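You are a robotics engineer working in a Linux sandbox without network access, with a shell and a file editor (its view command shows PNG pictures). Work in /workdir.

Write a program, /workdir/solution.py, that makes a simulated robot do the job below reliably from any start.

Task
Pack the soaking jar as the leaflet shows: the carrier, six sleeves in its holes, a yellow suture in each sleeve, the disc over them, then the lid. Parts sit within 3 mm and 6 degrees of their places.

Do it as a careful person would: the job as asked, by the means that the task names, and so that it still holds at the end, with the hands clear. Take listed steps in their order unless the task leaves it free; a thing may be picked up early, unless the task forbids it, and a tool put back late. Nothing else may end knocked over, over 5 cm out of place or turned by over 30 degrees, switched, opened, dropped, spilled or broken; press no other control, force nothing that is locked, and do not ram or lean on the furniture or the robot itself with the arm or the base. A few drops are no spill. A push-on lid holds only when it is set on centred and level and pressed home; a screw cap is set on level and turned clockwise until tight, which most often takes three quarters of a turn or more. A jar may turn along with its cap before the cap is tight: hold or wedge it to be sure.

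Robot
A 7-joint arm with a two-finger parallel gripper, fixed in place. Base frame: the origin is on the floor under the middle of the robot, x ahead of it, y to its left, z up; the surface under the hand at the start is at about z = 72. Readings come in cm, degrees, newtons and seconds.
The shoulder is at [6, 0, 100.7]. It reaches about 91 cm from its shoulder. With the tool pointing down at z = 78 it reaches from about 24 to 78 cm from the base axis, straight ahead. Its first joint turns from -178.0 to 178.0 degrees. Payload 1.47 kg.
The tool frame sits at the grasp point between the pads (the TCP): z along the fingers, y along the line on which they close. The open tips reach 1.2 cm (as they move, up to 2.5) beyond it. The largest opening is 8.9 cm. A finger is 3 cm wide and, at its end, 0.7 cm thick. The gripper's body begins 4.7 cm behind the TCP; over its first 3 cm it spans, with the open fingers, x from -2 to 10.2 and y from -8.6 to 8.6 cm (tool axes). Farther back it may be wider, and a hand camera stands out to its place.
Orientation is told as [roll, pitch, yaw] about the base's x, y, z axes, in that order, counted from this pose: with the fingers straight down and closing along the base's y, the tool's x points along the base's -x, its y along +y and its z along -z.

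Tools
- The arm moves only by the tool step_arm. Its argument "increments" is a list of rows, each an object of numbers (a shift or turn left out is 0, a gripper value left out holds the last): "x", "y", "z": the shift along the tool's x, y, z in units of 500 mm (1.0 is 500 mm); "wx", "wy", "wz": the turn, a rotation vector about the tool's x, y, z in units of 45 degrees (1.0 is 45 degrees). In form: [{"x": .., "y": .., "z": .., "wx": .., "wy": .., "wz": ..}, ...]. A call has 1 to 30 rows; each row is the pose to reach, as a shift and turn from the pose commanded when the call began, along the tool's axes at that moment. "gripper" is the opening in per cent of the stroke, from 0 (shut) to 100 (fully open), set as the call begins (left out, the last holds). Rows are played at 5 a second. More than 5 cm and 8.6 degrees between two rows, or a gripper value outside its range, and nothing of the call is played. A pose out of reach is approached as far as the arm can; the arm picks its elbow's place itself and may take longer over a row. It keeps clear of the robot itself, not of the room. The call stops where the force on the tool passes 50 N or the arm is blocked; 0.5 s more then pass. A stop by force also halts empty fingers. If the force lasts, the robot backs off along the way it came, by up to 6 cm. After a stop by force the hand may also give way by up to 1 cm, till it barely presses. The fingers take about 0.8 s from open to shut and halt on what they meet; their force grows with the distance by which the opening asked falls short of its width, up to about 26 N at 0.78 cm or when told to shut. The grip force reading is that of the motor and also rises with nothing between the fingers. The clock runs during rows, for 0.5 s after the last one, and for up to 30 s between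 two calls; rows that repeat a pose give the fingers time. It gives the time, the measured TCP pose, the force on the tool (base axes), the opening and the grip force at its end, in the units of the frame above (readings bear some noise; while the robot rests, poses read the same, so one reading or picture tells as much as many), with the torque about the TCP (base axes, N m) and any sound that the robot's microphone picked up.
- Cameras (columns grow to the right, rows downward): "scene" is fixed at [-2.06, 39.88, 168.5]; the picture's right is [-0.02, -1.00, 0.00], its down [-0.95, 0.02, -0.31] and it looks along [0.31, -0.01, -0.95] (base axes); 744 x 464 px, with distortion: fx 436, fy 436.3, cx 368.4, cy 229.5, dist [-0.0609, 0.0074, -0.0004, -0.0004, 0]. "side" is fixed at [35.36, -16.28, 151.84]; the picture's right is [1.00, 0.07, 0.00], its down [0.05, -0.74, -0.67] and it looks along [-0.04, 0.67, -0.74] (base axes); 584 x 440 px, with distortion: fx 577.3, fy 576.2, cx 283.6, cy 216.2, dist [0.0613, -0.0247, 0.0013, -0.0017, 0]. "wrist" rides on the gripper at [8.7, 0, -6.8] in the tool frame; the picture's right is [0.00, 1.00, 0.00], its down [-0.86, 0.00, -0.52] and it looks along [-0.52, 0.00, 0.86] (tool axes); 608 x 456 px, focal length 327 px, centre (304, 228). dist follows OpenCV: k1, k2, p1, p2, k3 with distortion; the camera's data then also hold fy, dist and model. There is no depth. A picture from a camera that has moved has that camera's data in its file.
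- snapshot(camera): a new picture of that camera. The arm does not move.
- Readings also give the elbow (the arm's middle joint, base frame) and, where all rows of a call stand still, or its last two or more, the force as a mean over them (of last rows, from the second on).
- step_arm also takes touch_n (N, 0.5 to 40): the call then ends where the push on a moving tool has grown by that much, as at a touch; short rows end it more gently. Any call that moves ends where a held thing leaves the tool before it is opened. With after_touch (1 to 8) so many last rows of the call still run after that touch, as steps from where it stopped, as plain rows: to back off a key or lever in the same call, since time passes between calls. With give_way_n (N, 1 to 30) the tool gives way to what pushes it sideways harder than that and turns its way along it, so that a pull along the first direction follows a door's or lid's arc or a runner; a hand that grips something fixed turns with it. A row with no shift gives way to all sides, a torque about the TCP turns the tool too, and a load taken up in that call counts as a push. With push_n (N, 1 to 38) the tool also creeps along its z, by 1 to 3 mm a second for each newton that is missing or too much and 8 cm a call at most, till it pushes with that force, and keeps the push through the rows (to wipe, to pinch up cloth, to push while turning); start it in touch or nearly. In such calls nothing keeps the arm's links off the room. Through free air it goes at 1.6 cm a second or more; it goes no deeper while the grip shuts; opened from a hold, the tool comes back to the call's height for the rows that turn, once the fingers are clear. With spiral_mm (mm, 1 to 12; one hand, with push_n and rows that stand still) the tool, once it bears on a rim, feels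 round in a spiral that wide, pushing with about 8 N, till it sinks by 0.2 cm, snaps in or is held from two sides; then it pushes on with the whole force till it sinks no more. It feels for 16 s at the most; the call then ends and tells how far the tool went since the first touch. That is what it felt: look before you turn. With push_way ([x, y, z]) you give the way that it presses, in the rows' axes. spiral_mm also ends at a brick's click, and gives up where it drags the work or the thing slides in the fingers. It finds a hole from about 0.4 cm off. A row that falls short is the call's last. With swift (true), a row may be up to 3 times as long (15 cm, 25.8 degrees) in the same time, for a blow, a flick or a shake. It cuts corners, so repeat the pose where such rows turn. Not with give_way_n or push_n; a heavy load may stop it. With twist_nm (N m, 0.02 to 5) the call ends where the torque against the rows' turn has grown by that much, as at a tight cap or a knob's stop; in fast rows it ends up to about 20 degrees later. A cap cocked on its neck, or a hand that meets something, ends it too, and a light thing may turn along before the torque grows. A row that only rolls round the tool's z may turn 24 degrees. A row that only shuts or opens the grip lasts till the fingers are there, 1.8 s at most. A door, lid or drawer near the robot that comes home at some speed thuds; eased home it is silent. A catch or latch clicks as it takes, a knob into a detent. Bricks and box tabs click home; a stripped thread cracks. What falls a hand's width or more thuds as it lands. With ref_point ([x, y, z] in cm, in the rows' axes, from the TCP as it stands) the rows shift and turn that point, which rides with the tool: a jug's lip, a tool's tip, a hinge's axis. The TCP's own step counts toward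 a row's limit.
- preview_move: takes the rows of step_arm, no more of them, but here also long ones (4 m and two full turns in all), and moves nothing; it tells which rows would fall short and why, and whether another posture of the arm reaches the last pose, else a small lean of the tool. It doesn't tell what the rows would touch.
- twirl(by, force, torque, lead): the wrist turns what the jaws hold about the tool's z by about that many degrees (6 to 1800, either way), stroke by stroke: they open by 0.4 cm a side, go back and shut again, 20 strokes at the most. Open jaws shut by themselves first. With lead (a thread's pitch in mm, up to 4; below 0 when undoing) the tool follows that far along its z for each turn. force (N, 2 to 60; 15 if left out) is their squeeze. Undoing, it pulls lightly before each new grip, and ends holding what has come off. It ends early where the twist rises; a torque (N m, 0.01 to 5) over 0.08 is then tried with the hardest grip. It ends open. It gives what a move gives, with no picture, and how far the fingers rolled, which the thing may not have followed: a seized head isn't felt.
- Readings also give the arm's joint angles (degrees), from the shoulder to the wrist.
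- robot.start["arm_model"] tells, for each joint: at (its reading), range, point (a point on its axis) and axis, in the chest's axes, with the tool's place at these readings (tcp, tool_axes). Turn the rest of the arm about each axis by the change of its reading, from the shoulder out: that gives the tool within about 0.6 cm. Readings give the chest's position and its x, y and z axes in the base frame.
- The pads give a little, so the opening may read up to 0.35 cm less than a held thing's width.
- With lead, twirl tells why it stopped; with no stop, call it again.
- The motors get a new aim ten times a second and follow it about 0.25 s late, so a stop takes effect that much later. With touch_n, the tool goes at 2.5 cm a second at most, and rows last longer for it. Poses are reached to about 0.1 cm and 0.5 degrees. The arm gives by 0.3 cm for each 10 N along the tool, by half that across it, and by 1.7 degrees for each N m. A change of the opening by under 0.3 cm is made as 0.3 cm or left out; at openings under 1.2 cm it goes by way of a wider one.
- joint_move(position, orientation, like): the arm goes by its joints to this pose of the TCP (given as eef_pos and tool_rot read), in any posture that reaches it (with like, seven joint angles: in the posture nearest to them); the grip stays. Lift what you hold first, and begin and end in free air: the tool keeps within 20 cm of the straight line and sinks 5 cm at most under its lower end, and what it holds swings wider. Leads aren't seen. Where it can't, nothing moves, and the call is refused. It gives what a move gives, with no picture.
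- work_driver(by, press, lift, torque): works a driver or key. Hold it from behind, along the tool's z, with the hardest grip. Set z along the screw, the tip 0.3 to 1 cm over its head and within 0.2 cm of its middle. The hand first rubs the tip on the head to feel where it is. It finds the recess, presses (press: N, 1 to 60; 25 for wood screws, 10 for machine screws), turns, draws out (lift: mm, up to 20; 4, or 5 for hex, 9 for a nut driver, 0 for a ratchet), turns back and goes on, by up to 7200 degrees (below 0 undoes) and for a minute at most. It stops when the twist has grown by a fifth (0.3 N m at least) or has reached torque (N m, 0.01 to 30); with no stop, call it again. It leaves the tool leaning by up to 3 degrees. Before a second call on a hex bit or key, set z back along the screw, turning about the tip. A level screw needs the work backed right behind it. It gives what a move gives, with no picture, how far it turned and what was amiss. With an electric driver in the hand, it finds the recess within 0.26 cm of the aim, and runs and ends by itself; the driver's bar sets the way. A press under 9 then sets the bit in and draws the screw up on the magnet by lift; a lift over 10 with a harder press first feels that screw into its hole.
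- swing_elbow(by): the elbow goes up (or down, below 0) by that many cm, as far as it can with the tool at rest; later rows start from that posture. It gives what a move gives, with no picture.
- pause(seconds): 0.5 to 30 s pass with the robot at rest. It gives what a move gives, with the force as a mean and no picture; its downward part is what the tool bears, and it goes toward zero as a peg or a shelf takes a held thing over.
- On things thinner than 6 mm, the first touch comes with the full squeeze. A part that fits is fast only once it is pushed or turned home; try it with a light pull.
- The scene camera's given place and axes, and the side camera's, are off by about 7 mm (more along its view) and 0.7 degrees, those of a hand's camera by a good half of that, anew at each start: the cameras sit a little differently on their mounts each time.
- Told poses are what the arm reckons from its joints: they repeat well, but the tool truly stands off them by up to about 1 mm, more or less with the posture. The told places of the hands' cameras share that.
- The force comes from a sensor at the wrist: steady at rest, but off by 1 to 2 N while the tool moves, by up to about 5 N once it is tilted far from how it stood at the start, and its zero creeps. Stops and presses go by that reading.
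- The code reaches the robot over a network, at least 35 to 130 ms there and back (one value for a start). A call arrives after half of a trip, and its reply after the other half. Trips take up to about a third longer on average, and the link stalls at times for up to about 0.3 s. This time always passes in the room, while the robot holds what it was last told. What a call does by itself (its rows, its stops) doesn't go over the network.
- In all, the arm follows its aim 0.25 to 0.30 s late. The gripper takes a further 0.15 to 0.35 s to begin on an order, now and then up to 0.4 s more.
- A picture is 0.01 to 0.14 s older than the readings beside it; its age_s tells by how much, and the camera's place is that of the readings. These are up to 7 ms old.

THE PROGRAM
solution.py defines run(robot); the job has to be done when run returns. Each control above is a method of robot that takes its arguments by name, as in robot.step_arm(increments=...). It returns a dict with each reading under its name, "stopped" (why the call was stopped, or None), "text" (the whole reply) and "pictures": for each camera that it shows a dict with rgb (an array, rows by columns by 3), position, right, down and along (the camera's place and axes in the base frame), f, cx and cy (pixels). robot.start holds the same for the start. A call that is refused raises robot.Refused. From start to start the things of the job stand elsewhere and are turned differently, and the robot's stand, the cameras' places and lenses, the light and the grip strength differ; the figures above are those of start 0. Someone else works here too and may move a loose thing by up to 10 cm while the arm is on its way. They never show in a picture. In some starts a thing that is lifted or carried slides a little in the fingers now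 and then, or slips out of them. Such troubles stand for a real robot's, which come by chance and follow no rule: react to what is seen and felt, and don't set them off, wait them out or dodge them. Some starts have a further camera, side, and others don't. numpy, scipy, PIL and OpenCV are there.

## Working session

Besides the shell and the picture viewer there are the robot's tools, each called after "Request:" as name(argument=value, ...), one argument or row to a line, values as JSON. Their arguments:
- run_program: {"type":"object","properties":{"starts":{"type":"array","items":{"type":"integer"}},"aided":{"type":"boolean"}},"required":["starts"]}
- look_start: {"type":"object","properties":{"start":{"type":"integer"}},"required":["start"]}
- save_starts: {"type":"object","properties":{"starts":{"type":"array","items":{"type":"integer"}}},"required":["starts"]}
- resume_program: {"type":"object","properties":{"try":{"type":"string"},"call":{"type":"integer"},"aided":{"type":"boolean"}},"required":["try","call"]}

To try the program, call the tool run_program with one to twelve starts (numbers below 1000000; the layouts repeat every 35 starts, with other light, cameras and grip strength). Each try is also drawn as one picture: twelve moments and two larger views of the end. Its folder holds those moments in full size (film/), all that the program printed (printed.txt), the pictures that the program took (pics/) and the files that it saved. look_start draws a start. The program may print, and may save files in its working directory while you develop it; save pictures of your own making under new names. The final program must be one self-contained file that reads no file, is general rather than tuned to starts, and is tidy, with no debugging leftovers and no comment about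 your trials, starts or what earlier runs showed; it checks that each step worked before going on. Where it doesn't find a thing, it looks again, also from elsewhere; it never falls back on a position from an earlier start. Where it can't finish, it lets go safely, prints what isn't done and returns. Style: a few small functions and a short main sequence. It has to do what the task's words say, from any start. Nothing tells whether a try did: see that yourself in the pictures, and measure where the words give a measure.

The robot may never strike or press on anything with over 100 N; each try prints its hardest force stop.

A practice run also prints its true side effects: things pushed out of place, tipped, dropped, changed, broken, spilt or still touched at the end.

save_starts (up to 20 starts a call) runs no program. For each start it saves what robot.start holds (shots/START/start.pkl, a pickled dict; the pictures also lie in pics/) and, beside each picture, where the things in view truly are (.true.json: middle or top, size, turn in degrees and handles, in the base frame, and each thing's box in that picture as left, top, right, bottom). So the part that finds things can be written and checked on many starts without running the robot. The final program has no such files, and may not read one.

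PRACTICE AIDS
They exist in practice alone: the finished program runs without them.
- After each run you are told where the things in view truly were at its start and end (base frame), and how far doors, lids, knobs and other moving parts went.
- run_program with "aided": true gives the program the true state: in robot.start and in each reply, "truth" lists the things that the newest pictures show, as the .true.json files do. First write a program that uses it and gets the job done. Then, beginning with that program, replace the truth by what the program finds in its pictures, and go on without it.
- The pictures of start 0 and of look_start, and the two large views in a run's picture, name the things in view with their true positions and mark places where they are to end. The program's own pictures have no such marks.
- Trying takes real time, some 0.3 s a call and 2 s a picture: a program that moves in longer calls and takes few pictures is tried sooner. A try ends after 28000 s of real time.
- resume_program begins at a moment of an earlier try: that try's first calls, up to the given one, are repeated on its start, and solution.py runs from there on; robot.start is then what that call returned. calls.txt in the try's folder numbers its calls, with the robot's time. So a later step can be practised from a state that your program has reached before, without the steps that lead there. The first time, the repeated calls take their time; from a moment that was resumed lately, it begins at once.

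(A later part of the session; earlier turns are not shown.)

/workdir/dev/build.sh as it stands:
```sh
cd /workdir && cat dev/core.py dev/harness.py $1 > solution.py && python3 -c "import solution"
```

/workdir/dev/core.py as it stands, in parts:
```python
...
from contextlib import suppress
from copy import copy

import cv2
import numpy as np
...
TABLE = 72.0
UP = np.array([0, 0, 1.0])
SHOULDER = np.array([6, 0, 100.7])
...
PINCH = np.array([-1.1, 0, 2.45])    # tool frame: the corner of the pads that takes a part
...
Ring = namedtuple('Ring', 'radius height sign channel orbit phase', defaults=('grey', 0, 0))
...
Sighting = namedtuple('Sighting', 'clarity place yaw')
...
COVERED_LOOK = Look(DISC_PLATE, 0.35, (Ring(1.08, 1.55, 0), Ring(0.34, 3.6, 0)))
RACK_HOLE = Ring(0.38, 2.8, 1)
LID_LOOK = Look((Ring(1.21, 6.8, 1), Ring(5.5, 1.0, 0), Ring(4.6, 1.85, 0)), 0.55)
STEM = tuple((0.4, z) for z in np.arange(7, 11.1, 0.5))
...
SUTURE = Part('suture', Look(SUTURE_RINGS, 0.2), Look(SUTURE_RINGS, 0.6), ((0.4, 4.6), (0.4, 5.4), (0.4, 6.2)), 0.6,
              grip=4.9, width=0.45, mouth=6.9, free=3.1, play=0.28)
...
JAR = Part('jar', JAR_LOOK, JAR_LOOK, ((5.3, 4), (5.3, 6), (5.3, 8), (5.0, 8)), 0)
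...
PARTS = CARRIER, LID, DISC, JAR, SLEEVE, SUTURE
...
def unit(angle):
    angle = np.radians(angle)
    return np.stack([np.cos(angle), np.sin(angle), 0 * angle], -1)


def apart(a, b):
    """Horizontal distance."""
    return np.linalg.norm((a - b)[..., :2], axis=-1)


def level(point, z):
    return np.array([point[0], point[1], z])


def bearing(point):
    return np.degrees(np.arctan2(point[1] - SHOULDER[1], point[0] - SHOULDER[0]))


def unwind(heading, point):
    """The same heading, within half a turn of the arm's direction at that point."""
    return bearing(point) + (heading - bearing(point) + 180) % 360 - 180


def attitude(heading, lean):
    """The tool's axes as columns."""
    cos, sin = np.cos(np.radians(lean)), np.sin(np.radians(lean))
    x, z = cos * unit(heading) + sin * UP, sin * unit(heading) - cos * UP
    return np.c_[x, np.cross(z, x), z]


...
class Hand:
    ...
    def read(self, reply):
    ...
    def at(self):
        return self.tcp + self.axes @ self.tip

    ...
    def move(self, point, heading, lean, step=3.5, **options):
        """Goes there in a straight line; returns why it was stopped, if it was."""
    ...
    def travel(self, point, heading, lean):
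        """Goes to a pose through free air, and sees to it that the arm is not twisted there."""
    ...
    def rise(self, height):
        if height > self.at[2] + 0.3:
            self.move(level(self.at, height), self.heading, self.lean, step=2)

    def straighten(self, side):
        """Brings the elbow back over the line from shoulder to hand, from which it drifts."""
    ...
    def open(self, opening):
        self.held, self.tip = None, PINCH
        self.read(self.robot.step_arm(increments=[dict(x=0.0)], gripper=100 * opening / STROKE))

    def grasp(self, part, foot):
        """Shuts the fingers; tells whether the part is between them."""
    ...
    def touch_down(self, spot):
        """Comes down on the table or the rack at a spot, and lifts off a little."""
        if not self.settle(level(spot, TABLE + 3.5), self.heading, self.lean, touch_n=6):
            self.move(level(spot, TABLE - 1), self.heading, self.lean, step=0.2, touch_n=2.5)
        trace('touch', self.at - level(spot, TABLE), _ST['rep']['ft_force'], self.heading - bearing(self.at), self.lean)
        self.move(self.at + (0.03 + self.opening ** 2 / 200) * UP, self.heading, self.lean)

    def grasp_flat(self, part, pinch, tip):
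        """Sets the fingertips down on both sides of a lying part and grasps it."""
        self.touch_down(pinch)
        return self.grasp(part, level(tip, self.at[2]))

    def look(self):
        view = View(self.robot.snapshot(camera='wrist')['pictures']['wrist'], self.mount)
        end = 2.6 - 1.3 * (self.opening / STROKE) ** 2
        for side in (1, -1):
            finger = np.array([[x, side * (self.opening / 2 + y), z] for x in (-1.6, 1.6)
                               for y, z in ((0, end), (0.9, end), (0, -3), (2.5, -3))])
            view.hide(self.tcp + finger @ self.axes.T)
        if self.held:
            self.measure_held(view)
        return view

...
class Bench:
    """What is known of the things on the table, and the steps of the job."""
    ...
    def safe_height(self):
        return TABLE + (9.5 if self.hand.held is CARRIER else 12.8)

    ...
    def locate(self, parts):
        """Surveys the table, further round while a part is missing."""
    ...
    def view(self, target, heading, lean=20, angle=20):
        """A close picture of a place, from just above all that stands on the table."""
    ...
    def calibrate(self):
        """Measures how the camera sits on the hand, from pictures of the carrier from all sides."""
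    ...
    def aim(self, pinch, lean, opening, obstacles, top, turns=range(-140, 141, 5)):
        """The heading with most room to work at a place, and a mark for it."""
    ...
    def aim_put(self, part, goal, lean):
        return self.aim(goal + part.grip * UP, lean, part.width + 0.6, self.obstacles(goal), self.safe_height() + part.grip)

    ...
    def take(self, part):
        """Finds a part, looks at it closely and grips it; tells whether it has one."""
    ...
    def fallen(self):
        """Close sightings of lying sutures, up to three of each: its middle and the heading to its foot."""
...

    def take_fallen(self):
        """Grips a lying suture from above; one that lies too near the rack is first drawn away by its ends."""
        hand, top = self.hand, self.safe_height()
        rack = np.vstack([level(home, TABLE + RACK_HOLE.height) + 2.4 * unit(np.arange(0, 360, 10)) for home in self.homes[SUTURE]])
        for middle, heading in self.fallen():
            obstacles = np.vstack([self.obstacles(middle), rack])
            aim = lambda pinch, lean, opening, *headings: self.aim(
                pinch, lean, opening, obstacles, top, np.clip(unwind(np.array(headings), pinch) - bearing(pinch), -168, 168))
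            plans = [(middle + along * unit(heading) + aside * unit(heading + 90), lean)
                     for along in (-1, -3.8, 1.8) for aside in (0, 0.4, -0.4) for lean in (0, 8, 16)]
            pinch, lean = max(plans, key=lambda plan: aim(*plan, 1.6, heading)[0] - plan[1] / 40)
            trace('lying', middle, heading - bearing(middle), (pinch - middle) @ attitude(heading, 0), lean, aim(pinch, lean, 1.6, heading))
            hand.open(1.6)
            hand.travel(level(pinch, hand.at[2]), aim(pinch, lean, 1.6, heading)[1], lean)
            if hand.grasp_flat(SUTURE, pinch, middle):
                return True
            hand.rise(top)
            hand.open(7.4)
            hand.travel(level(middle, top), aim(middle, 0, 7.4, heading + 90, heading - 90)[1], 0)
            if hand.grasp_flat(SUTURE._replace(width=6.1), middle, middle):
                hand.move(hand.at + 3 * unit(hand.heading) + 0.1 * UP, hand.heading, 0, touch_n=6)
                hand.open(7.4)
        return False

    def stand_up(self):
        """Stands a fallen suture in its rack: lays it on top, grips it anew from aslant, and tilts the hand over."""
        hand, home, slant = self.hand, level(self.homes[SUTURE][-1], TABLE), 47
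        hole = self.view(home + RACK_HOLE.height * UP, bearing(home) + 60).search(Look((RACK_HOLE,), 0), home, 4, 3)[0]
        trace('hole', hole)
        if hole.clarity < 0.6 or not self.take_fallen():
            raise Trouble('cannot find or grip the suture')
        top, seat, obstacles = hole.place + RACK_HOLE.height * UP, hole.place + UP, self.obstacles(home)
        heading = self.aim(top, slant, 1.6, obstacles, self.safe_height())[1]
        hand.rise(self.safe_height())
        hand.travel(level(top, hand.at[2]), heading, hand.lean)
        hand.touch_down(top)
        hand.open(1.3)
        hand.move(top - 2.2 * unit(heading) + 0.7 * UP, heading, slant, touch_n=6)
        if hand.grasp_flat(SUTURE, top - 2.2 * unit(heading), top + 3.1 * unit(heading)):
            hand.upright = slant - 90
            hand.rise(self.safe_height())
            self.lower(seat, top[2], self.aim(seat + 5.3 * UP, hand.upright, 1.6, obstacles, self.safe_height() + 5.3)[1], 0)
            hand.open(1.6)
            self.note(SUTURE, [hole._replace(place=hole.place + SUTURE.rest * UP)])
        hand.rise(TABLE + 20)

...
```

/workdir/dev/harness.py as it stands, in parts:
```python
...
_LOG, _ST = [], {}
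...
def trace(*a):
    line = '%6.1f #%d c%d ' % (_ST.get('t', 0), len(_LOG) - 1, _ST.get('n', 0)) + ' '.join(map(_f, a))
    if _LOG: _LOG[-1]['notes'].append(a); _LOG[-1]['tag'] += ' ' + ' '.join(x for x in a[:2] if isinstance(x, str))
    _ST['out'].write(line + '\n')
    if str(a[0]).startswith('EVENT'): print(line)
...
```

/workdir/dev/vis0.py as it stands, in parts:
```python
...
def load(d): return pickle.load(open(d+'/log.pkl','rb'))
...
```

```bash
cd /workdir; python3 - <<'EOF'
s=open('dev/core.py').read()
def rep(a,b):
    global s
    assert s.count(a)==1,(s.count(a),a); s=s.replace(a,b)
i=s.index("    def take_fallen("); j=s.index("    def stand_up(")
s=s[:i]+'''    def take_fallen(self):
        """Grips a lying suture from above; one that lies too near the rack is first rolled away from it."""
        hand, top = self.hand, self.safe_height()
        homes = np.array([level(home, TABLE + RACK_HOLE.height) for home in self.homes[SUTURE]])
        row = np.vstack(np.linspace(homes[0], homes, 30))
        rack = np.vstack([row + RACK_HALF_WIDTH * unit(angle) for angle in range(0, 360, 20)])
        for middle, heading in self.fallen():
            obstacles = np.vstack([self.obstacles(middle), rack[:len(rack) * (apart(row, middle).min() > RACK_HALF_WIDTH)]])
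            turn = np.clip(unwind(heading, middle) - bearing(middle), -168, 168)
            mark = lambda along, aside, lean: self.aim(
                middle + attitude(heading, 0) @ [along, aside, 0], lean, 1.5, obstacles, top, [turn])[0] - lean / 40 - abs(along + 2) / 10
            along, aside, lean = max(product((-2, -3.8, -0.5, 0.6), (0, 0.35, -0.35), (0, 8, 16)), key=lambda plan: mark(*plan))
            pinch = middle + attitude(heading, 0) @ [along, aside, 0]
            trace('lying', middle, turn, along, aside, lean, mark(along, aside, lean), apart(row, middle).min() - RACK_HALF_WIDTH)
            hand.open(1.5)
            hand.travel(level(pinch, top), bearing(middle) + turn, lean)
            hand.touch_down(pinch)
            if hand.grasp(SUTURE, level(middle, hand.at[2])):
                return True
            hand.rise(top)
            hand.open(0)
            thick = middle - unit(heading)
            away = bearing(thick, row[apart(row, thick).argmin()])
            pinch = thick + min(0, RACK_HALF_WIDTH + 0.6 - apart(row, thick).min()) * unit(away)
            hand.travel(level(pinch, top), away, 0)
            hand.touch_down(pinch)
            hand.move(hand.at + 4 * unit(away) - 0.1 * UP, away, 0, step=1, touch_n=10)
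            trace('raked', hand.at - pinch, _ST['rep']['ft_force'])
        return False

'''+s[j:]
rep("""        hand.move(top - 2.2 * unit(heading) + 0.7 * UP, heading, slant, touch_n=6)
        if hand.grasp_flat(SUTURE, top - 2.2 * unit(heading), top + 3.1 * unit(heading)):
""","""        hand.move(top - 2.2 * unit(heading) + 0.7 * UP, heading, slant, touch_n=6)
        hand.touch_down(hand.at)
        if hand.grasp(SUTURE, top + 3.1 * unit(heading) + 0.2 * UP):
""")
i=s.index("        self.move(self.at + (0.03"); j=s.index("    def look(self):")
s=s[:i]+"\n"+s[j:]
rep('"""Comes down on the table or the rack at a spot, and lifts off a little."""','"""Comes down at a spot until it touches the table or something low."""')
rep("""def bearing(point):
    return np.degrees(np.arctan2(point[1] - SHOULDER[1], point[0] - SHOULDER[0]))""","""def bearing(point, origin=SHOULDER):
    return np.degrees(np.arctan2(point[1] - origin[1], point[0] - origin[0]))""")
rep("RACK_HOLE = Ring(0.38, 2.8, 1)\n","RACK_HOLE, RACK_HALF_WIDTH = Ring(0.38, 2.8, 1), 2.25\n")
rep("from copy import copy\n","from copy import copy\nfrom itertools import product\n")
open('dev/core.py','w').write(s)
EOF
cat > dev/x_lying.py <<'EOF'

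def _run(robot):
    b=Bench(robot); h=b.hand; rng=np.random.default_rng(abs(int(robot.start['eef_pos'][0]*100)))
    h.straighten(1); b.calibrate(); b.locate(PARTS); b.jar=b.known[JAR][0].place
    goal=b.goal
    b.goal=lambda part: level(b.jar,75)
    def tojar():
        h.rise(TABLE+13); h.travel(level(b.jar,TABLE+13),b.aim_put(SUTURE,b.goal(SUTURE),h.lean)[1],h.lean); h.move(level(b.jar,TABLE+5),h.heading,h.lean); h.open(1.6)
    def topple():
        h.rise(TABLE+3.3); d=unit(b.middle+rng.uniform(-110,110)); p=b.homes[SUTURE][-1]+d*.7
        h.move(level(p,TABLE+3.3),h.heading,h.lean); h.move(level(p,TABLE+2.9),h.heading,h.lean,touch_n=3)
        h.held=None; r=h.row(h.at+8*UP+d*3,h.heading,h.lean)
        h.read(robot.step_arm(increments=[{k:v*f for k,v in r.items()} for f in (.02,.04,.1,.2,.6,1)],gripper=14)); h.tip=PINCH
    for i in range(6):
        try:
            if not b.take(SUTURE): break
            tojar() if i<5 else topple()
        except Slipped: pass
    for i in range(5):
        try:
            b.known[SUTURE]=[]
            v=b.view(b.homes[SUTURE][-1]+3*UP,bearing(b.homes[SUTURE][-1])+60,30,40); trace('before')
            T=[(t['centre'],t.get('tilt')) for t in _LOG[-1]['truth'] or [] if t['name']=='suture hank' and apart(np.array(t['centre']),b.jar)>6]
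            print('before',T)
            if T and T[0][1]<15: b.known[SUTURE]=[Sighting(1,level(T[0][0],TABLE+.6),0)]
            else:
                b.stand_up()
            if b.known[SUTURE] and b.take(SUTURE): print('OK'); topple()
        except Slipped: pass
        except Trouble as e: print(e); break
EOF
sh dev/build.sh dev/x_lying.py
```

```text
(no output)
```

Request:
run_program(
  starts=[26,3,9,14],
  aided=true,
)

```text
start 26: the program ran to its end; ended at 620 s after 300 calls; force stops 0; side effects: none; picture: runs/020_start26/film.png
truly, at the start (base frame, cm): suture carrier middle [29.6, 41.2, 77.5], turned 32.0 degrees; needle sleeve middle [9.7, 56.9, 75.5], turned -42.0 degrees; needle sleeve middle [12.0, 54.9, 75.5], turned -42.0 degrees; needle sleeve middle [14.2, 52.9, 75.5], turned -42.0 degrees; needle sleeve middle [16.4, 50.9, 75.5], turned -42.0 degrees; needle sleeve middle [18.7, 48.9, 75.5], turned -42.0 degrees; needle sleeve middle [20.9, 46.9, 75.5], turned -42.0 degrees; suture hank middle [40.8, 35.9, 75.7], turned -70.0 degrees; suture hank middle [41.8, 33.1, 75.7], turned -70.0 degrees; suture hank middle [42.8, 30.3, 75.7], turned -70.0 degrees; suture hank middle [43.8, 27.5, 75.7], turned -70.0 degrees; suture hank middle [44.9, 24.6, 75.7], turned -70.0 degrees; suture hank middle [45.9, 21.8, 75.7], turned -70.0 degrees; hold-down disc middle [22.4, 61.1, 72.8], turned 37.0 degrees; glass soaking jar middle [43.3, 50.6, 76.0], turned 27.0 degrees; domed lid middle [60.2, 36.6, 75.5], turned 16.0 degrees
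truly, at the end (base frame, cm): suture carrier middle [29.6, 41.2, 77.5], turned 32.0 degrees; needle sleeve middle [9.7, 56.9, 75.5], turned -42.0 degrees; needle sleeve middle [12.0, 54.9, 75.5], turned -42.0 degrees; needle sleeve middle [14.2, 52.9, 75.5], turned -42.0 degrees; needle sleeve middle [16.4, 50.9, 75.5], turned -42.0 degrees; needle sleeve middle [18.7, 48.9, 75.5], turned -42.0 degrees; needle sleeve middle [20.9, 46.9, 75.5], turned -42.0 degrees; suture hank middle [43.2, 49.9, 73.0], turned -162.0 degrees; suture hank middle [42.5, 50.0, 73.3], turned 138.0 degrees; suture hank middle [44.3, 50.6, 72.8], turned -36.0 degrees; suture hank middle [49.3, 26.2, 72.2], turned 36.0 degrees; suture hank middle [44.0, 51.1, 73.2], turned 66.0 degrees; suture hank middle [42.3, 52.4, 72.8], turned 163.0 degrees; hold-down disc middle [22.4, 61.1, 72.8], turned 37.0 degrees; glass soaking jar middle [43.3, 50.6, 76.0], turned 27.0 degrees; domed lid middle [60.2, 36.6, 75.5], turned 16.0 degrees
before [([46.2, 25.8, 75.0], 89)]
OK
before [([51.9, 25.8, 72.2], 89)]
OK
before [([52.7, 24.4, 72.2], 89)]
 434.6 #33 c211 EVENT stop stopped in row 1: the held thing left the tool; the commanded pose is  [51.84, 24.93, 75.9] [-0.1, 0.5, -0.1]
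 434.6 #33 c211 EVENT slip suture [52.66 24.54 73.42]
before [([52.9, 24.6, 72.2], 89)]
OK
before [([42.4, 34.1, 75.0], 89)]
OK
real 600 s, 44 pictures

start 3: the program ran to its end; ended at 607 s after 303 calls; force stops 0; side effects: none; picture: runs/020_start3/film.png
truly, at the start (base frame, cm): suture carrier middle [21.7, 43.5, 77.5], turned -46.0 degrees; needle sleeve middle [-3.1, 58.7, 75.5], turned -38.0 degrees; needle sleeve middle [-0.8, 56.8, 75.5], turned -38.0 degrees; needle sleeve middle [1.6, 54.9, 75.5], turned -38.0 degrees; needle sleeve middle [3.9, 53.1, 75.5], turned -38.0 degrees; needle sleeve middle [6.3, 51.2, 75.5], turned -38.0 degrees; needle sleeve middle [8.6, 49.3, 75.5], turned -38.0 degrees; suture hank middle [25.1, 31.0, 75.7], turned -45.0 degrees; suture hank middle [27.3, 28.9, 75.7], turned -45.0 degrees; suture hank middle [29.4, 26.8, 75.7], turned -45.0 degrees; suture hank middle [31.5, 24.7, 75.7], turned -45.0 degrees; suture hank middle [33.6, 22.5, 75.7], turned -45.0 degrees; suture hank middle [35.8, 20.4, 75.7], turned -45.0 degrees; hold-down disc middle [11.9, 64.5, 72.8], turned -1.0 degrees; glass soaking jar middle [30.3, 57.8, 76.0], turned 76.0 degrees; domed lid middle [42.6, 47.1, 75.5], turned 153.0 degrees
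truly, at the end (base frame, cm): suture carrier middle [21.7, 43.5, 77.5], turned -46.0 degrees; needle sleeve middle [-3.1, 58.7, 75.5], turned -38.0 degrees; needle sleeve middle [-0.8, 56.8, 75.5], turned -38.0 degrees; needle sleeve middle [1.6, 54.9, 75.5], turned -38.0 degrees; needle sleeve middle [3.9, 53.1, 75.5], turned -38.0 degrees; needle sleeve middle [6.3, 51.2, 75.5], turned -38.0 degrees; needle sleeve middle [8.6, 49.3, 75.5], turned -38.0 degrees; suture hank middle [31.5, 57.2, 72.8], turned -105.0 degrees; suture hank middle [31.6, 59.4, 73.2], turned 178.0 degrees; suture hank middle [32.6, 59.6, 72.8], turned 48.0 degrees; suture hank middle [28.8, 55.3, 72.8], turned -145.0 degrees; suture hank middle [30.5, 57.7, 73.4], turned 153.0 degrees; suture hank middle [13.6, 16.3, 4.8], turned 25.0 degrees; hold-down disc middle [11.9, 64.5, 72.8], turned -1.0 degrees; glass soaking jar middle [30.3, 57.8, 76.0], turned 76.0 degrees; domed lid middle [42.6, 47.1, 75.5], turned 153.0 degrees
 130.8 #15 c58 EVENT travel True -89.50 [ 0.05  0.03 -0.09]
 148.3 #16 c65 EVENT travel True -86.90 [0.1  0.01 0.01]
 241.5 #18 c105 EVENT travel True -80.70 [-0.01 -0.02  0.02]
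 274.3 #19 c122 EVENT travel True -79.30 [ 0.04 -0.06  0.02]
before [([39.4, 23.2, 72.2], 89)]
 297.0 #23 c135 EVENT travel True 80.70 [0.01 0.06 0.04]
 355.5 #23 c158 EVENT blocked suture [0.03 0.06 2.04]
 359.4 #23 c161 EVENT blocked suture [0.25 0.23 2.04]
 363.3 #23 c164 EVENT blocked suture [-0.22 -0.21  2.02]
 367.2 #23 c167 EVENT blocked suture [-0.03  0.34  2.04]
 371.1 #23 c170 EVENT blocked suture [ 0.03 -0.31  2.03]
 376.3 #23 c174 EVENT blocked suture [-0.3   0.02  2.03]
 380.2 #23 c177 EVENT blocked suture [ 0.28 -0.    1.99]
 386.5 #23 c182 EVENT blocked suture [0.52 0.27 2.  ]
 390.7 #23 c185 EVENT blocked suture [-0.4  -0.39  2.  ]
 396.0 #23 c189 EVENT blocked suture [-0.1   0.59  2.  ]
 400.2 #23 c192 EVENT blocked suture [ 0.1  -0.53  1.98]
 405.5 #23 c196 EVENT blocked suture [-0.46  0.24  1.99]
 412.1 #23 c201 EVENT blocked suture [ 0.52 -0.23  1.98]
 434.8 #24 c209 EVENT travel True -87.60 [ 0.03 -0.03  0.02]
OK
before [([31.9, 22.7, 75.0], 89)]
 540.3 #29 c260 EVENT travel True -92.70 [ 0.04  0.1  -0.03]
OK
before [([13.6, 16.3, 4.8], 89)]
 583.5 #36 c285 EVENT straighten 58.70 58.70
cannot find or grip the suture
real 570 s, 45 pictures

start 9: the program ran to its end; ended at 679 s after 336 calls; force stops 0; side effects: none; picture: runs/020_start9/film.png
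truly, at the start (base frame, cm): suture carrier middle [30.8, 42.1, 77.5], turned -131.0 degrees; needle sleeve middle [11.7, 58.7, 75.5], turned -27.0 degrees; needle sleeve middle [14.4, 57.4, 75.5], turned -27.0 degrees; needle sleeve middle [17.0, 56.0, 75.5], turned -27.0 degrees; needle sleeve middle [19.7, 54.7, 75.5], turned -27.0 degrees; needle sleeve middle [22.4, 53.3, 75.5], turned -27.0 degrees; needle sleeve middle [25.1, 52.0, 75.5], turned -27.0 degrees; suture hank middle [40.4, 32.6, 75.7], turned -34.0 degrees; suture hank middle [42.9, 30.9, 75.7], turned -34.0 degrees; suture hank middle [45.4, 29.2, 75.7], turned -34.0 degrees; suture hank middle [47.8, 27.5, 75.7], turned -34.0 degrees; suture hank middle [50.3, 25.8, 75.7], turned -34.0 degrees; suture hank middle [52.8, 24.1, 75.7], turned -34.0 degrees; hold-down disc middle [47.9, 59.3, 72.8], turned 85.0 degrees; glass soaking jar middle [21.0, 73.3, 76.0], turned -136.0 degrees; domed lid middle [54.1, 45.8, 75.5], turned -116.0 degrees
truly, at the end (base frame, cm): suture carrier middle [30.8, 42.1, 77.5], turned -131.0 degrees; needle sleeve middle [11.7, 58.7, 75.5], turned -27.0 degrees; needle sleeve middle [14.4, 57.4, 75.5], turned -27.0 degrees; needle sleeve middle [17.0, 56.0, 75.5], turned -27.0 degrees; needle sleeve middle [19.7, 54.7, 75.5], turned -27.0 degrees; needle sleeve middle [22.4, 53.3, 75.5], turned -27.0 degrees; needle sleeve middle [25.1, 52.0, 75.5], turned -27.0 degrees; suture hank middle [20.3, 74.1, 72.8], turned -24.0 degrees; suture hank middle [32.3, 33.9, 72.2], turned -86.0 degrees; suture hank middle [19.7, 73.4, 73.4], turned -50.0 degrees; suture hank middle [20.9, 72.4, 73.2], turned 52.0 degrees; suture hank middle [23.6, 71.8, 72.8], turned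 -43.0 degrees; suture hank middle [20.9, 72.5, 73.6], turned -119.0 degrees; hold-down disc middle [47.9, 59.3, 72.8], turned 85.0 degrees; glass soaking jar middle [21.0, 73.3, 76.0], turned -136.0 degrees; domed lid middle [54.1, 45.8, 75.5], turned -116.0 degrees
before [([41.9, 40.6, 72.2], 89)]
OK
before [([43.5, 29.6, 75.0], 89)]
OK
before [([39.1, 36.3, 72.2], 89)]
OK
before [([37.2, 35.3, 72.2], 89)]
OK
before [([44.3, 30.9, 75.0], 89)]
OK
real 696 s, 49 pictures

start 14: the program ran to its end; ended at 912 s after 418 calls; force stops 0; side effects: sj hank on the floor; picture: runs/020_start14/film.png
truly, at the start (base frame, cm): suture carrier middle [28.5, 54.0, 77.5], turned -32.0 degrees; needle sleeve middle [9.4, 75.5, 75.5], turned -61.0 degrees; needle sleeve middle [10.9, 72.8, 75.5], turned -61.0 degrees; needle sleeve middle [12.3, 70.2, 75.5], turned -61.0 degrees; needle sleeve middle [13.8, 67.6, 75.5], turned -61.0 degrees; needle sleeve middle [15.3, 65.0, 75.5], turned -61.0 degrees; needle sleeve middle [16.7, 62.3, 75.5], turned -61.0 degrees; suture hank middle [35.5, 45.3, 75.7], turned -49.0 degrees; suture hank middle [37.5, 43.0, 75.7], turned -49.0 degrees; suture hank middle [39.5, 40.8, 75.7], turned -49.0 degrees; suture hank middle [41.5, 38.5, 75.7], turned -49.0 degrees; suture hank middle [43.4, 36.3, 75.7], turned -49.0 degrees; suture hank middle [45.4, 34.0, 75.7], turned -49.0 degrees; hold-down disc middle [22.5, 77.1, 72.8], turned -91.0 degrees; glass soaking jar middle [39.3, 62.0, 76.0], turned 137.0 degrees; domed lid middle [51.1, 47.2, 75.5], turned 25.0 degrees
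truly, at the end (base frame, cm): suture carrier middle [28.5, 54.0, 77.5], turned -32.0 degrees; needle sleeve middle [9.4, 75.5, 75.5], turned -61.0 degrees; needle sleeve middle [10.9, 72.8, 75.5], turned -61.0 degrees; needle sleeve middle [12.3, 70.2, 75.5], turned -61.0 degrees; needle sleeve middle [13.8, 67.6, 75.5], turned -61.0 degrees; needle sleeve middle [15.3, 65.0, 75.5], turned -61.0 degrees; needle sleeve middle [16.7, 62.3, 75.5], turned -61.0 degrees; suture hank middle [38.7, 63.4, 73.3], turned -90.0 degrees; suture hank middle [38.9, 61.3, 73.2], turned 47.0 degrees; suture hank middle [32.2, 33.8, 0.2], turned -174.0 degrees; suture hank middle [39.5, 62.4, 72.8], turned -56.0 degrees; suture hank middle [43.4, 47.4, 72.2], turned 29.0 degrees; suture hank middle [38.9, 62.3, 73.1], turned -155.0 degrees; hold-down disc middle [22.5, 77.1, 72.8], turned -91.0 degrees; glass soaking jar middle [39.3, 62.0, 76.0], turned 137.0 degrees; domed lid middle [52.6, 47.7, 75.5], turned 22.0 degrees
  45.0 #9 c23 EVENT travel True -110.20 [-0.07 -0.06 -0.05]
  85.2 #14 c35 EVENT not there suture <0.38 [59.7  21.45 72.6 ] 1.8>
 169.9 #18 c81 EVENT stop stopped in row 6: the held thing left the tool; the commanded pose is  [43.34, 36.51, 89.56] [0.2, -0.2, 0.0]
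 169.9 #18 c81 EVENT slip suture [43.33 36.42 81.99]
 197.4 #20 c97 EVENT not there suture <0.28 [62.62 18.54 72.6 ] -1.2>
before [([38.5, 43.9, 75.0], 89), ([41.2, 38.0, 75.0], 89)]
OK
before [([38.5, 44.4, 75.0], 89), ([43.7, 43.9, 72.2], 89)]
OK
before [([40.7, 47.0, 72.2], 89), ([43.7, 43.9, 72.2], 89)]
OK
before [([41.6, 45.0, 73.7], 121), ([43.7, 43.9, 72.2], 89)]
OK
before [([40.8, 44.6, 72.2], 89), ([43.4, 47.4, 72.2], 89)]
OK
real 997 s, 60 pictures
```

```bash
cd /workdir; for s in 26 3 9 14; do grep -v "survey\|plan\|straighten\| rod \| at \|above\|before" runs/020_start$s/out.txt | cut -c1-130 | awk '/hole/{p=1} p' | head -50; echo; done
```

```text
 236.3 #21 c114 hole <0.99 [43.93 27.69 72.  ] 0.6>
 243.4 #23 c119 lying [46.39 25.79 72.  ] 79.60 -2 0 0 0.45 -0.46
 254.8 #23 c124 touch [0.06 0.06 2.82] [0.0, 0.2, 0.7] 81.68 -0.10
 256.3 #23 c125 gripped suture 0.43
 270.8 #23 c131 touch [0.01 0.04 2.85] [-0.1, 0.2, 0.4] 0.33 -0.10
 277.3 #23 c135 touch [-0.02  0.04  3.11] [-0.4, 0.5, 0.7] -0.45 46.90
 278.6 #23 c136 gripped suture 0.43
 292.5 #23 c140 down suture False [ 0.03  0.02 -0.05] 0.43
 300.8 #24 c144 take suture <0.80 [44.08 27.74 72.6 ] -0.5> [0.15 0.06 0.  ]
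 310.8 #24 c149 gripped suture 0.48
 320.2 #26 c157 hole <0.98 [44.04 27.79 72.  ] -0.6>
 327.1 #28 c162 lying [51.79 25.95 72.  ] -64.37 -2 0 0 0.46 4.58
 345.4 #28 c168 touch [ 0.02 -0.01  0.05] [0.0, 0.1, 0.5] -66.31 -0.20
 346.8 #28 c169 gripped suture 0.43
 359.1 #28 c173 touch [0.   0.04 2.86] [0.0, 0.4, 0.4] -0.18 -0.20
 365.9 #28 c177 touch [0.01 0.   3.13] [-0.4, 0.6, 0.2] 0.06 46.90
 367.2 #28 c178 gripped suture 0.43
 382.2 #28 c183 down suture False [ 0.01  0.01 -0.08] 0.43
 390.4 #29 c187 take suture <0.88 [44.18 27.81 72.6 ] -0.8> [0.13 0.03 0.  ]
 400.5 #29 c192 gripped suture 0.43
 410.0 #31 c200 hole <0.99 [44.07 27.78 72.  ] 1.4>
 416.7 #33 c205 lying [52.68 24.55 72.  ] -53.73 -2 0 0 0.46 5.00
 432.2 #33 c209 touch [0.01 0.06 0.06] [-0.3, 0.3, 0.3] -55.59 -0.10
 433.7 #33 c210 gripped suture 0.40
 434.6 #33 c211 EVENT stop stopped in row 1: the held thing left the tool; the commanded pose is  [51.84, 24.93, 75.9] [-0.1, 0.5,
 434.6 #33 c211 EVENT slip suture [52.66 24.54 73.42]
 443.2 #35 c216 hole <0.99 [43.   30.59 72.  ] -0.9>
 449.9 #37 c221 lying [52.84 24.67 72.  ] -53.22 -2 0 0 0.46 5.19
 468.2 #37 c227 touch [0.05 0.02 0.06] [-0.3, 0.5, 0.6] -54.74 0.00
 469.6 #37 c228 gripped suture 0.43
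 484.4 #37 c234 touch [-0.03 -0.03  2.85] [-0.1, 0.4, 0.6] -0.28 0.20
 490.9 #37 c238 touch [ 0.03 -0.04  3.13] [-0.6, 0.6, 1.2] 0.01 47.10
 492.4 #37 c239 gripped suture 0.43
 507.4 #37 c244 down suture False [ 0.04 -0.05 -0.01] 0.43
 515.1 #38 c248 take suture <0.92 [43.1  30.72 72.6 ] -0.1> [0.1  0.13 0.  ]
 526.3 #38 c254 gripped suture 0.43
 535.5 #40 c262 hole <0.98 [43.07 30.61 72.  ] 1.0>
 545.1 #42 c268 lying [42.54 34.07 72.  ] -111.80 -2 0 0 0.43 -1.21
 561.1 #42 c273 touch [0.03 0.08 2.85] [-0.4, 0.5, 0.2] -113.63 0.00
 562.3 #42 c274 gripped suture 0.43
 575.2 #42 c278 touch [-0.01 -0.01  2.81] [-0.4, 0.5, 0.5] -0.34 0.10
 581.8 #42 c282 touch [0.02 0.06 3.14] [-0.7, 0.5, 0.6] 0.06 46.50
 583.0 #42 c283 gripped suture 0.43
 596.9 #42 c287 down suture False [ 0.03  0.03 -0.02] 0.43
 604.7 #43 c291 take suture <0.99 [42.96 30.6  72.6 ] -0.2> [-0.11 -0.01  0.  ]
 614.3 #43 c296 gripped suture 0.43

 282.5 #21 c128 hole <0.98 [33.63 22.6  72.  ] -0.0>
 289.7 #23 c133 lying [39.32 23.33 72.  ] -100.55 -3.80 -0.35 0 0.17 2.27
 297.0 #23 c135 EVENT travel True 80.70 [0.01 0.06 0.04]
 312.5 #23 c140 touch [0.02 0.   0.05] [0.1, 0.1, 0.8] -105.51 0.30
 313.7 #23 c141 gripped suture 0.44
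 329.0 #23 c147 touch [-0.04  0.06  2.84] [-0.3, -0.3, 1.2] -0.29 0.40
 337.1 #23 c151 touch [ 0.07 -0.    3.03] [0.8, -0.2, -0.2] -0.14 47.10
 338.3 #23 c152 gripped suture 0.44
 355.5 #23 c158 down suture True [0.03 0.06 2.04] 0.44
 355.5 #23 c158 EVENT blocked suture [0.03 0.06 2.04]
 359.4 #23 c161 down suture True [0.25 0.23 2.04] 0.44
 359.4 #23 c161 EVENT blocked suture [0.25 0.23 2.04]
 363.3 #23 c164 down suture True [-0.22 -0.21  2.02] 0.44
 363.3 #23 c164 EVENT blocked suture [-0.22 -0.21  2.02]
 367.2 #23 c167 down suture True [-0.03  0.34  2.04] 0.44
 367.2 #23 c167 EVENT blocked suture [-0.03  0.34  2.04]
 371.1 #23 c170 down suture True [ 0.03 -0.31  2.03] 0.44
 371.1 #23 c170 EVENT blocked suture [ 0.03 -0.31  2.03]
 376.3 #23 c174 down suture True [-0.3   0.02  2.03] 0.44
 376.3 #23 c174 EVENT blocked suture [-0.3   0.02  2.03]
 380.2 #23 c177 down suture True [ 0.28 -0.    1.99] 0.44
 380.2 #23 c177 EVENT blocked suture [ 0.28 -0.    1.99]
 386.5 #23 c182 down suture True [0.52 0.27 2.  ] 0.44
 386.5 #23 c182 EVENT blocked suture [0.52 0.27 2.  ]
 390.7 #23 c185 down suture True [-0.4  -0.39  2.  ] 0.44
 390.7 #23 c185 EVENT blocked suture [-0.4  -0.39  2.  ]
 396.0 #23 c189 down suture True [-0.1   0.59  2.  ] 0.44
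 396.0 #23 c189 EVENT blocked suture [-0.1   0.59  2.  ]
 400.2 #23 c192 down suture True [ 0.1  -0.53  1.98] 0.44
 400.2 #23 c192 EVENT blocked suture [ 0.1  -0.53  1.98]
 405.5 #23 c196 down suture True [-0.46  0.24  1.99] 0.44
 405.5 #23 c196 EVENT blocked suture [-0.46  0.24  1.99]
 412.1 #23 c201 down suture True [ 0.52 -0.23  1.98] 0.44
 412.1 #23 c201 EVENT blocked suture [ 0.52 -0.23  1.98]
 422.5 #24 c206 take suture <0.66 [33.52 22.95 72.6 ] -1.5> [-0.11  0.35  0.  ]
 434.8 #24 c209 EVENT travel True -87.60 [ 0.03 -0.03  0.02]
 449.3 #24 c215 gripped suture 0.44
 460.0 #26 c223 hole <0.98 [31.54 24.95 72.  ] -2.4>
 467.5 #28 c228 lying [31.97 22.64 72.  ] -41.57 -2 0 0 0.22 -1.07
 482.0 #28 c234 touch [0.06 0.06 2.88] [0.3, 0.1, 0.8] -43.69 -0.20
 483.4 #28 c235 gripped suture 0.44
 500.4 #28 c242 touch [0.03 0.02 2.83] [0.7, 0.4, 1.0] -0.11 -0.30
 506.5 #28 c246 touch [0.05 0.03 2.88] [0.9, 0.1, 0.1] -0.17 42.00
 507.9 #28 c247 gripped suture 0.44
 518.8 #28 c253 down suture False [-0.04  0.03  0.04] 0.44
 528.4 #29 c257 take suture <0.77 [31.16 24.95 72.6 ] -0.2> [-0.39 -0.    0.  ]
 540.3 #29 c260 EVENT travel True -92.70 [ 0.04  0.1  -0.03]
 554.6 #29 c266 gripped suture 0.44
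 565.1 #31 c274 hole <0.99 [31.45 24.93 72.  ] -0.1>

 231.8 #21 c113 hole <0.99 [42.87 31.   72.  ] -0.5>
 241.1 #24 c120 lying [41.95 40.63 72.  ] 73.14 -2 0 0 0.45 5.88
 256.3 #24 c126 touch [ 0.03 -0.03  0.09] [0.8, 0.3, 0.2] 75.49 -0.20
 257.7 #24 c127 gripped suture 0.44
 269.9 #24 c131 touch [-0.06 -0.01  2.93] [0.9, 0.4, 0.0] 0.12 0.10
 276.2 #24 c135 touch [0.02 0.04 3.16] [1.2, 0.3, 0.1] -0.37 46.50
 277.4 #24 c136 gripped suture 0.44
 290.9 #24 c140 down suture False [0.01 0.06 0.06] 0.44
 298.6 #25 c144 take suture <0.96 [43.04 30.96 72.6 ] -0.1> [ 0.17 -0.03  0.  ]
 312.4 #25 c151 gripped suture 0.44
 321.2 #27 c159 hole <0.99 [40.51 32.78 72.  ] 1.4>
 330.6 #30 c166 lying [43.57 29.67 72.  ] 58.72 -2 0 0 0.46 -1.58
 340.1 #30 c170 touch [0.01 0.04 2.89] [0.4, 0.6, -0.1] 60.57 0.00
 341.5 #30 c171 gripped suture 0.44
 353.8 #30 c176 touch [ 0.   -0.01  2.87] [0.6, 0.6, -0.2] -0.02 -0.10
 359.9 #30 c180 touch [-0.02 -0.01  3.15] [1.6, 0.7, -0.3] -0.25 47.10
 361.2 #30 c181 gripped suture 0.44
 374.5 #30 c185 down suture False [-0.03 -0.08  0.02] 0.44
 382.1 #31 c189 take suture <0.94 [40.61 32.97 72.6 ] 1.0> [0.1  0.18 0.  ]
 398.0 #31 c196 gripped suture 0.44
 410.2 #33 c204 hole <0.99 [40.65 33.07 72.  ] -0.8>
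 419.8 #36 c211 lying [39.04 36.36 72.  ] -18.41 -3.80 -0.35 0 -0.46 1.48
 434.0 #36 c215 touch [-0.06  0.03  0.11] [0.9, 0.7, 0.0] -20.34 0.20
 435.2 #36 c216 gripped suture 0.44
 445.7 #36 c220 touch [0.07 0.03 2.9 ] [0.9, 0.4, -0.1] -0.13 0.20
 452.4 #36 c224 touch [-0.02 -0.04  3.14] [1.4, 0.3, -0.1] 0.36 46.90
 453.8 #36 c225 gripped suture 0.44
 468.0 #36 c229 down suture False [-0.03  0.02  0.01] 0.44
 476.0 #37 c233 take suture <0.84 [40.67 33.3  72.6 ] -0.6> [0.02 0.23 0.  ]
 486.8 #37 c239 gripped suture 0.44
 495.6 #39 c247 hole <0.98 [40.81 33.2  72.  ] -0.4>
 505.3 #42 c254 lying [37.27 35.47 72.  ] -143.02 -3.80 -0.35 0 -0.29 1.79
 526.5 #42 c261 touch [ 0.   -0.04  0.12] [0.9, 0.6, 0.0] -145.44 -0.20
 527.7 #42 c262 gripped suture 0.44
 541.5 #42 c266 touch [ 0.   -0.02  2.92] [0.6, 1.0, -0.7] -0.02 0.00
 547.8 #42 c270 touch [0.04 0.07 3.14] [0.9, -0.1, 0.0] 0.09 47.40
 549.0 #42 c271 gripped suture 0.44
 565.8 #42 c277 down suture False [-0.02 -0.06 -0.03] 0.44
 573.4 #43 c281 take suture <0.97 [40.91 33.19 72.6 ] -1.8> [ 0.1  -0.01  0.  ]
 585.2 #43 c288 gripped suture 0.44
 594.2 #45 c296 hole <0.99 [40.91 33.3  72.  ] 0.1>
 601.6 #47 c301 lying [44.5  30.74 72.  ] 104.69 -2 0 0 0.43 -1.54
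 612.0 #47 c305 touch [0.08 0.04 2.91] [0.9, 1.3, -0.5] 106.93 0.10
 613.2 #47 c306 gripped suture 0.44
 625.6 #47 c310 touch [ 0.02 -0.04  2.9 ] [0.8, 1.2, -0.7] 0.30 -0.00
 632.0 #47 c314 touch [-0.08 -0.04  3.08] [1.1, 0.8, -0.1] 0.11 47.00
 633.2 #47 c315 gripped suture 0.44
 648.8 #47 c320 down suture False [ 0.05 -0.07  0.03] 0.39
 657.3 #48 c324 take suture <0.84 [40.96 33.49 72.6 ] -1.7> [0.05 0.2  0.  ]
 673.0 #48 c331 gripped suture 0.44

 221.1 #23 c113 hole <0.98 [39.49 40.88 72.  ] -2.1>
 228.9 #25 c118 lying [41.42 37.99 72.  ] -73.40 -2 0 0 0.45 -1.77
 241.9 #25 c122 touch [-0.02 -0.01  2.87] [-0.2, -0.2, 0.5] -75.25 0.20
 243.5 #25 c123 gripped suture 0.45
 255.2 #25 c127 touch [0.04 0.04 3.  ] [-0.4, 0.1, 0.0] -0.38 0.20
 261.4 #25 c131 touch [0.   0.01 3.13] [-0.1, 0.0, 0.4] 0.27 46.90
 262.9 #25 c132 gripped suture 0.45
 277.4 #25 c136 down suture False [0.03 0.05 0.05] 0.45
 286.1 #26 c140 take suture <0.99 [39.56 41.05 72.6 ] 1.9> [0.07 0.17 0.  ]
 300.0 #26 c147 gripped suture 0.45
 309.2 #28 c155 hole <0.97 [37.56 43.17 72.  ] 0.1>
 318.9 #31 c162 lying [38.68 44.49 72.  ] -150.03 -2 0 0 0.40 -0.43
 335.1 #31 c167 touch [ 0.03 -0.03  2.88] [-0.4, -0.5, 0.4] -151.07 0.10
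 336.6 #31 c168 gripped suture 0.45
 350.5 #31 c172 touch [ 0.04 -0.02  2.89] [-0.4, 0.2, 0.2] -0.09 0.10
 356.9 #31 c176 touch [ 0.01 -0.    3.12] [-0.5, -0.5, 0.2] 0.57 46.70
 358.3 #31 c177 gripped suture 0.45
 374.4 #31 c182 down suture False [ 0.    0.02 -0.02] 0.45
 383.3 #32 c186 take suture <0.93 [37.71 43.32 72.6 ] -0.3> [0.15 0.15 0.  ]
 399.2 #32 c193 gripped suture 0.48
 410.6 #34 c201 hole <0.98 [39.6  41.02 72.  ] 2.2>
 420.3 #37 c208 lying [40.89 47.04 72.  ] 106.38 -2 0.35 8 0.23 2.64
 433.6 #37 c212 touch [0.01 0.01 0.15] [-0.4, -0.6, 0.0] 108.12 7.70
 435.0 #37 c213 gripped suture 0.45
 450.5 #37 c219 touch [ 0.03 -0.07  2.93] [-0.1, -0.3, 0.2] -0.10 7.90
 456.6 #37 c223 touch [-0.02  0.03  3.11] [-0.1, -0.5, 0.3] 0.38 47.00
 457.8 #37 c224 gripped suture 0.45
 474.8 #37 c230 down suture False [ 0.02 -0.04  0.04] 0.45
 483.6 #38 c234 take suture <0.90 [39.61 41.25 72.6 ] -1.1> [0.01 0.23 0.  ]
 497.3 #38 c241 gripped suture 0.45
 506.4 #40 c249 hole <0.97 [37.76 43.3  72.  ] -0.5>
 516.1 #43 c256 lying [43.75 44.07 72.  ] -154.94 -2 0.35 0 -0.09 2.76
 534.2 #43 c261 touch [-0.01  0.03  1.14] [0.2, -0.3, 0.2] -155.77 -0.10
 535.4 #43 c262 gripped suture 0.00
 553.4 #43 c268 touch [0.02 0.07 1.34] [0.7, 0.0, 0.7] -9.85 -0.10
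 556.2 #43 c269 raked [3.03 2.61 1.26] [-0.3, -0.3, -0.3]
 561.7 #44 c272 lying [43.72 44.04 72.  ] -154.90 -2 0.35 0 -0.05 2.71
 579.6 #44 c277 touch [0.06 0.01 1.09] [0.2, -0.3, 0.2] -155.70 -0.20
 580.9 #44 c278 gripped suture 0.00
 598.8 #44 c284 touch [0.02 0.01 1.3 ] [0.1, -0.5, -0.2] -9.80 -0.10
 601.4 #44 c285 raked [3.03 2.63 1.21] [0.0, -0.5, -0.1]
 606.9 #45 c288 lying [43.75 44.06 72.  ] -154.92 -2 0.35 0 -0.07 2.75
 626.6 #45 c294 touch [0.03 0.02 1.1 ] [0.1, -0.6, 0.1] -156.22 -0.20
 627.8 #45 c295 gripped suture 0.00
 649.2 #45 c303 touch [-0.    0.    0.38] [-0.5, -0.7, 0.7] -9.81 -0.20
 651.8 #45 c304 raked [3.   2.56 0.39] [-1.2, -1.6, 3.0]
 674.1 #51 c316 lying [44.53 44.8  72.  ] -153.93 -0.50 0.35 0 -0.33 3.82
 693.0 #51 c321 touch [-0.03  0.01  0.2 ] [-0.4, -0.2, -0.1] -154.65 0.20
 694.3 #51 c322 gripped suture 0.00
 715.9 #51 c330 touch [0.05 0.02 0.34] [-0.5, -0.4, 0.2] -9.21 0.10
```

```bash
cd /workdir; sed -n '147,160p;200,204p' runs/020_start3/joints.txt | cut -c1-200; ls runs/020_start3/film; grep -n "c15[2-8]" runs/020_start3/out.txt | cut -c1-150; cat shots/3/pics/000_scene.true.json | python3 -c "
import json,sys
d=json.load(sys.stdin)
for t in (d if isinstance(d,list) else d['things']): print(t['name'],t.get('centre'),t.get('size'))" | grep -v "sleeve\|hank"
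```

```text
c171 step_arm [61.8, 33.1, -26.3, 103.4, 9.9, 90.2, -9.5] [17.51, 16.52, 122.71] [35.64, 23.87, 82.01] [1.0, 0.0, 1.5]
c172 step_arm [62.0, 33.0, -25.9, 103.4, 10.2, 90.1, -9.5] [17.4, 16.49, 122.7] [35.29, 24.37, 81.99] [1.1, -0.3, 1.6]
c173 step_arm [61.9, 32.8, -26.0, 103.5, 10.3, 90.3, -9.3] [17.39, 16.38, 122.79] [35.32, 24.27, 82.1] [1.0, -0.1, 1.5]
c174 step_arm [61.8, 33.7, -25.7, 103.6, 10.3, 89.5, -8.9] [17.5, 16.7, 122.49] [35.26, 24.25, 81.36] [1.0, -0.4, 2.1]
c175 step_arm [61.5, 32.8, -25.8, 103.6, 10.4, 90.1, -9.1] [17.52, 16.31, 122.79] [35.32, 24.18, 82.01] [1.1, -0.4, 1.4]
c176 step_arm [61.1, 33.4, -25.8, 102.7, 10.1, 90.4, -9.7] [17.7, 16.49, 122.6] [35.83, 24.07, 82.02] [1.1, 0.1, 1.2]
c177 step_arm [60.8, 34.2, -25.4, 102.6, 10.3, 89.7, -9.7] [17.91, 16.71, 122.31] [35.87, 24.17, 81.33] [0.9, -0.6, 2.3]
c178 step_arm [61.1, 33.5, -25.5, 102.4, 9.8, 90.7, -9.1] [17.7, 16.51, 122.49] [35.81, 24.15, 82.04] [1.0, -0.3, 1.2]
c179 step_arm [60.7, 34.1, -25.2, 101.4, 10.2, 91.0, -9.4] [17.89, 16.7, 122.29] [35.98, 24.57, 82.05] [0.9, -0.3, 1.2]
c180 step_arm [60.7, 34.1, -25.2, 101.4, 10.2, 91.0, -9.4] [17.89, 16.7, 122.29] [35.98, 24.56, 82.06] [1.0, -0.3, 1.4]
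c181 step_arm [60.6, 34.0, -25.2, 101.5, 10.1, 91.0, -9.4] [17.89, 16.58, 122.3] [36.04, 24.49, 82.05] [0.9, -0.2, 1.3]
c182 step_arm [60.7, 34.9, -24.9, 101.4, 9.9, 90.3, -9.3] [18.1, 16.89, 122.0] [36.07, 24.52, 81.33] [0.9, -0.6, 2.0]
c183 step_arm [60.4, 34.0, -25.0, 101.5, 10.0, 90.9, -9.4] [18.01, 16.6, 122.29] [36.06, 24.46, 82.01] [1.1, -0.3, 1.4]
c184 step_arm [61.0, 32.1, -25.1, 104.5, 9.6, 89.7, -9.0] [17.4, 16.11, 123.0] [35.13, 23.83, 82.01] [1.2, -0.1, 1.7]
c229 step_arm [4.9, -28.3, 18.3, 160.0, 37.9, 50.7, -107.5] [-3.6, 0.79, 128.91] [31.34, 17.1, 87.46] [0.2, 0.8, 0.2]
c230 step_arm [-16.8, -31.8, 58.6, 149.5, 33.6, 53.9, 16.4] [-5.3, 8.11, 127.01] [31.05, 22.7, 87.21] [0.3, 0.0, 0.6]
c231 step_arm [-38.5, -12.5, 85.2, 154.8, 26.9, 29.1, 22.9] [4.61, 7.79, 129.4] [31.0, 22.7, 78.03] [0.2, 0.1, 0.6]
c232 step_arm [-38.9, -12.3, 85.6, 155.2, 27.0, 28.1, 22.8] [4.7, 7.81, 129.39] [31.12, 22.63, 77.92] [0.6, 0.3, 0.7]
c233 step_arm [-39.9, -12.1, 86.3, 154.8, 26.4, 28.7, 23.1] [4.9, 7.81, 129.4] [31.13, 22.64, 77.93] [0.5, 0.4, 0.7]
00_0s.png
01_24s.png
02_52s.png
03_93s.png
04_120s.png
05_156s.png
06_204s.png
07_255s.png
08_325s.png
09_401s.png
10_499s.png
11_607s.png
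68: 338.3 #23 c152 gripped suture 0.44
69: 344.9 #23 c155 straighten -39.40 -14.10
70: 354.0 #23 c157 above suture None [0.   0.05 2.67] [33.63 22.6  73.  ]
71: 355.5 #23 c158 down suture True [0.03 0.06 2.04] 0.44
72: 355.5 #23 c158 EVENT blocked suture [0.03 0.06 2.04]
suture carrier [21.7, 43.5, 77.5] [9.4, 9.4, 11.0]
hold-down disc [11.9, 64.5, 72.8] [7.6, 7.6, 1.6]
glass soaking jar [30.3, 57.8, 76.0] [10.6, 10.6, 8.0]
domed lid [42.6, 47.1, 75.5] [11.0, 11.0, 7.0]
```

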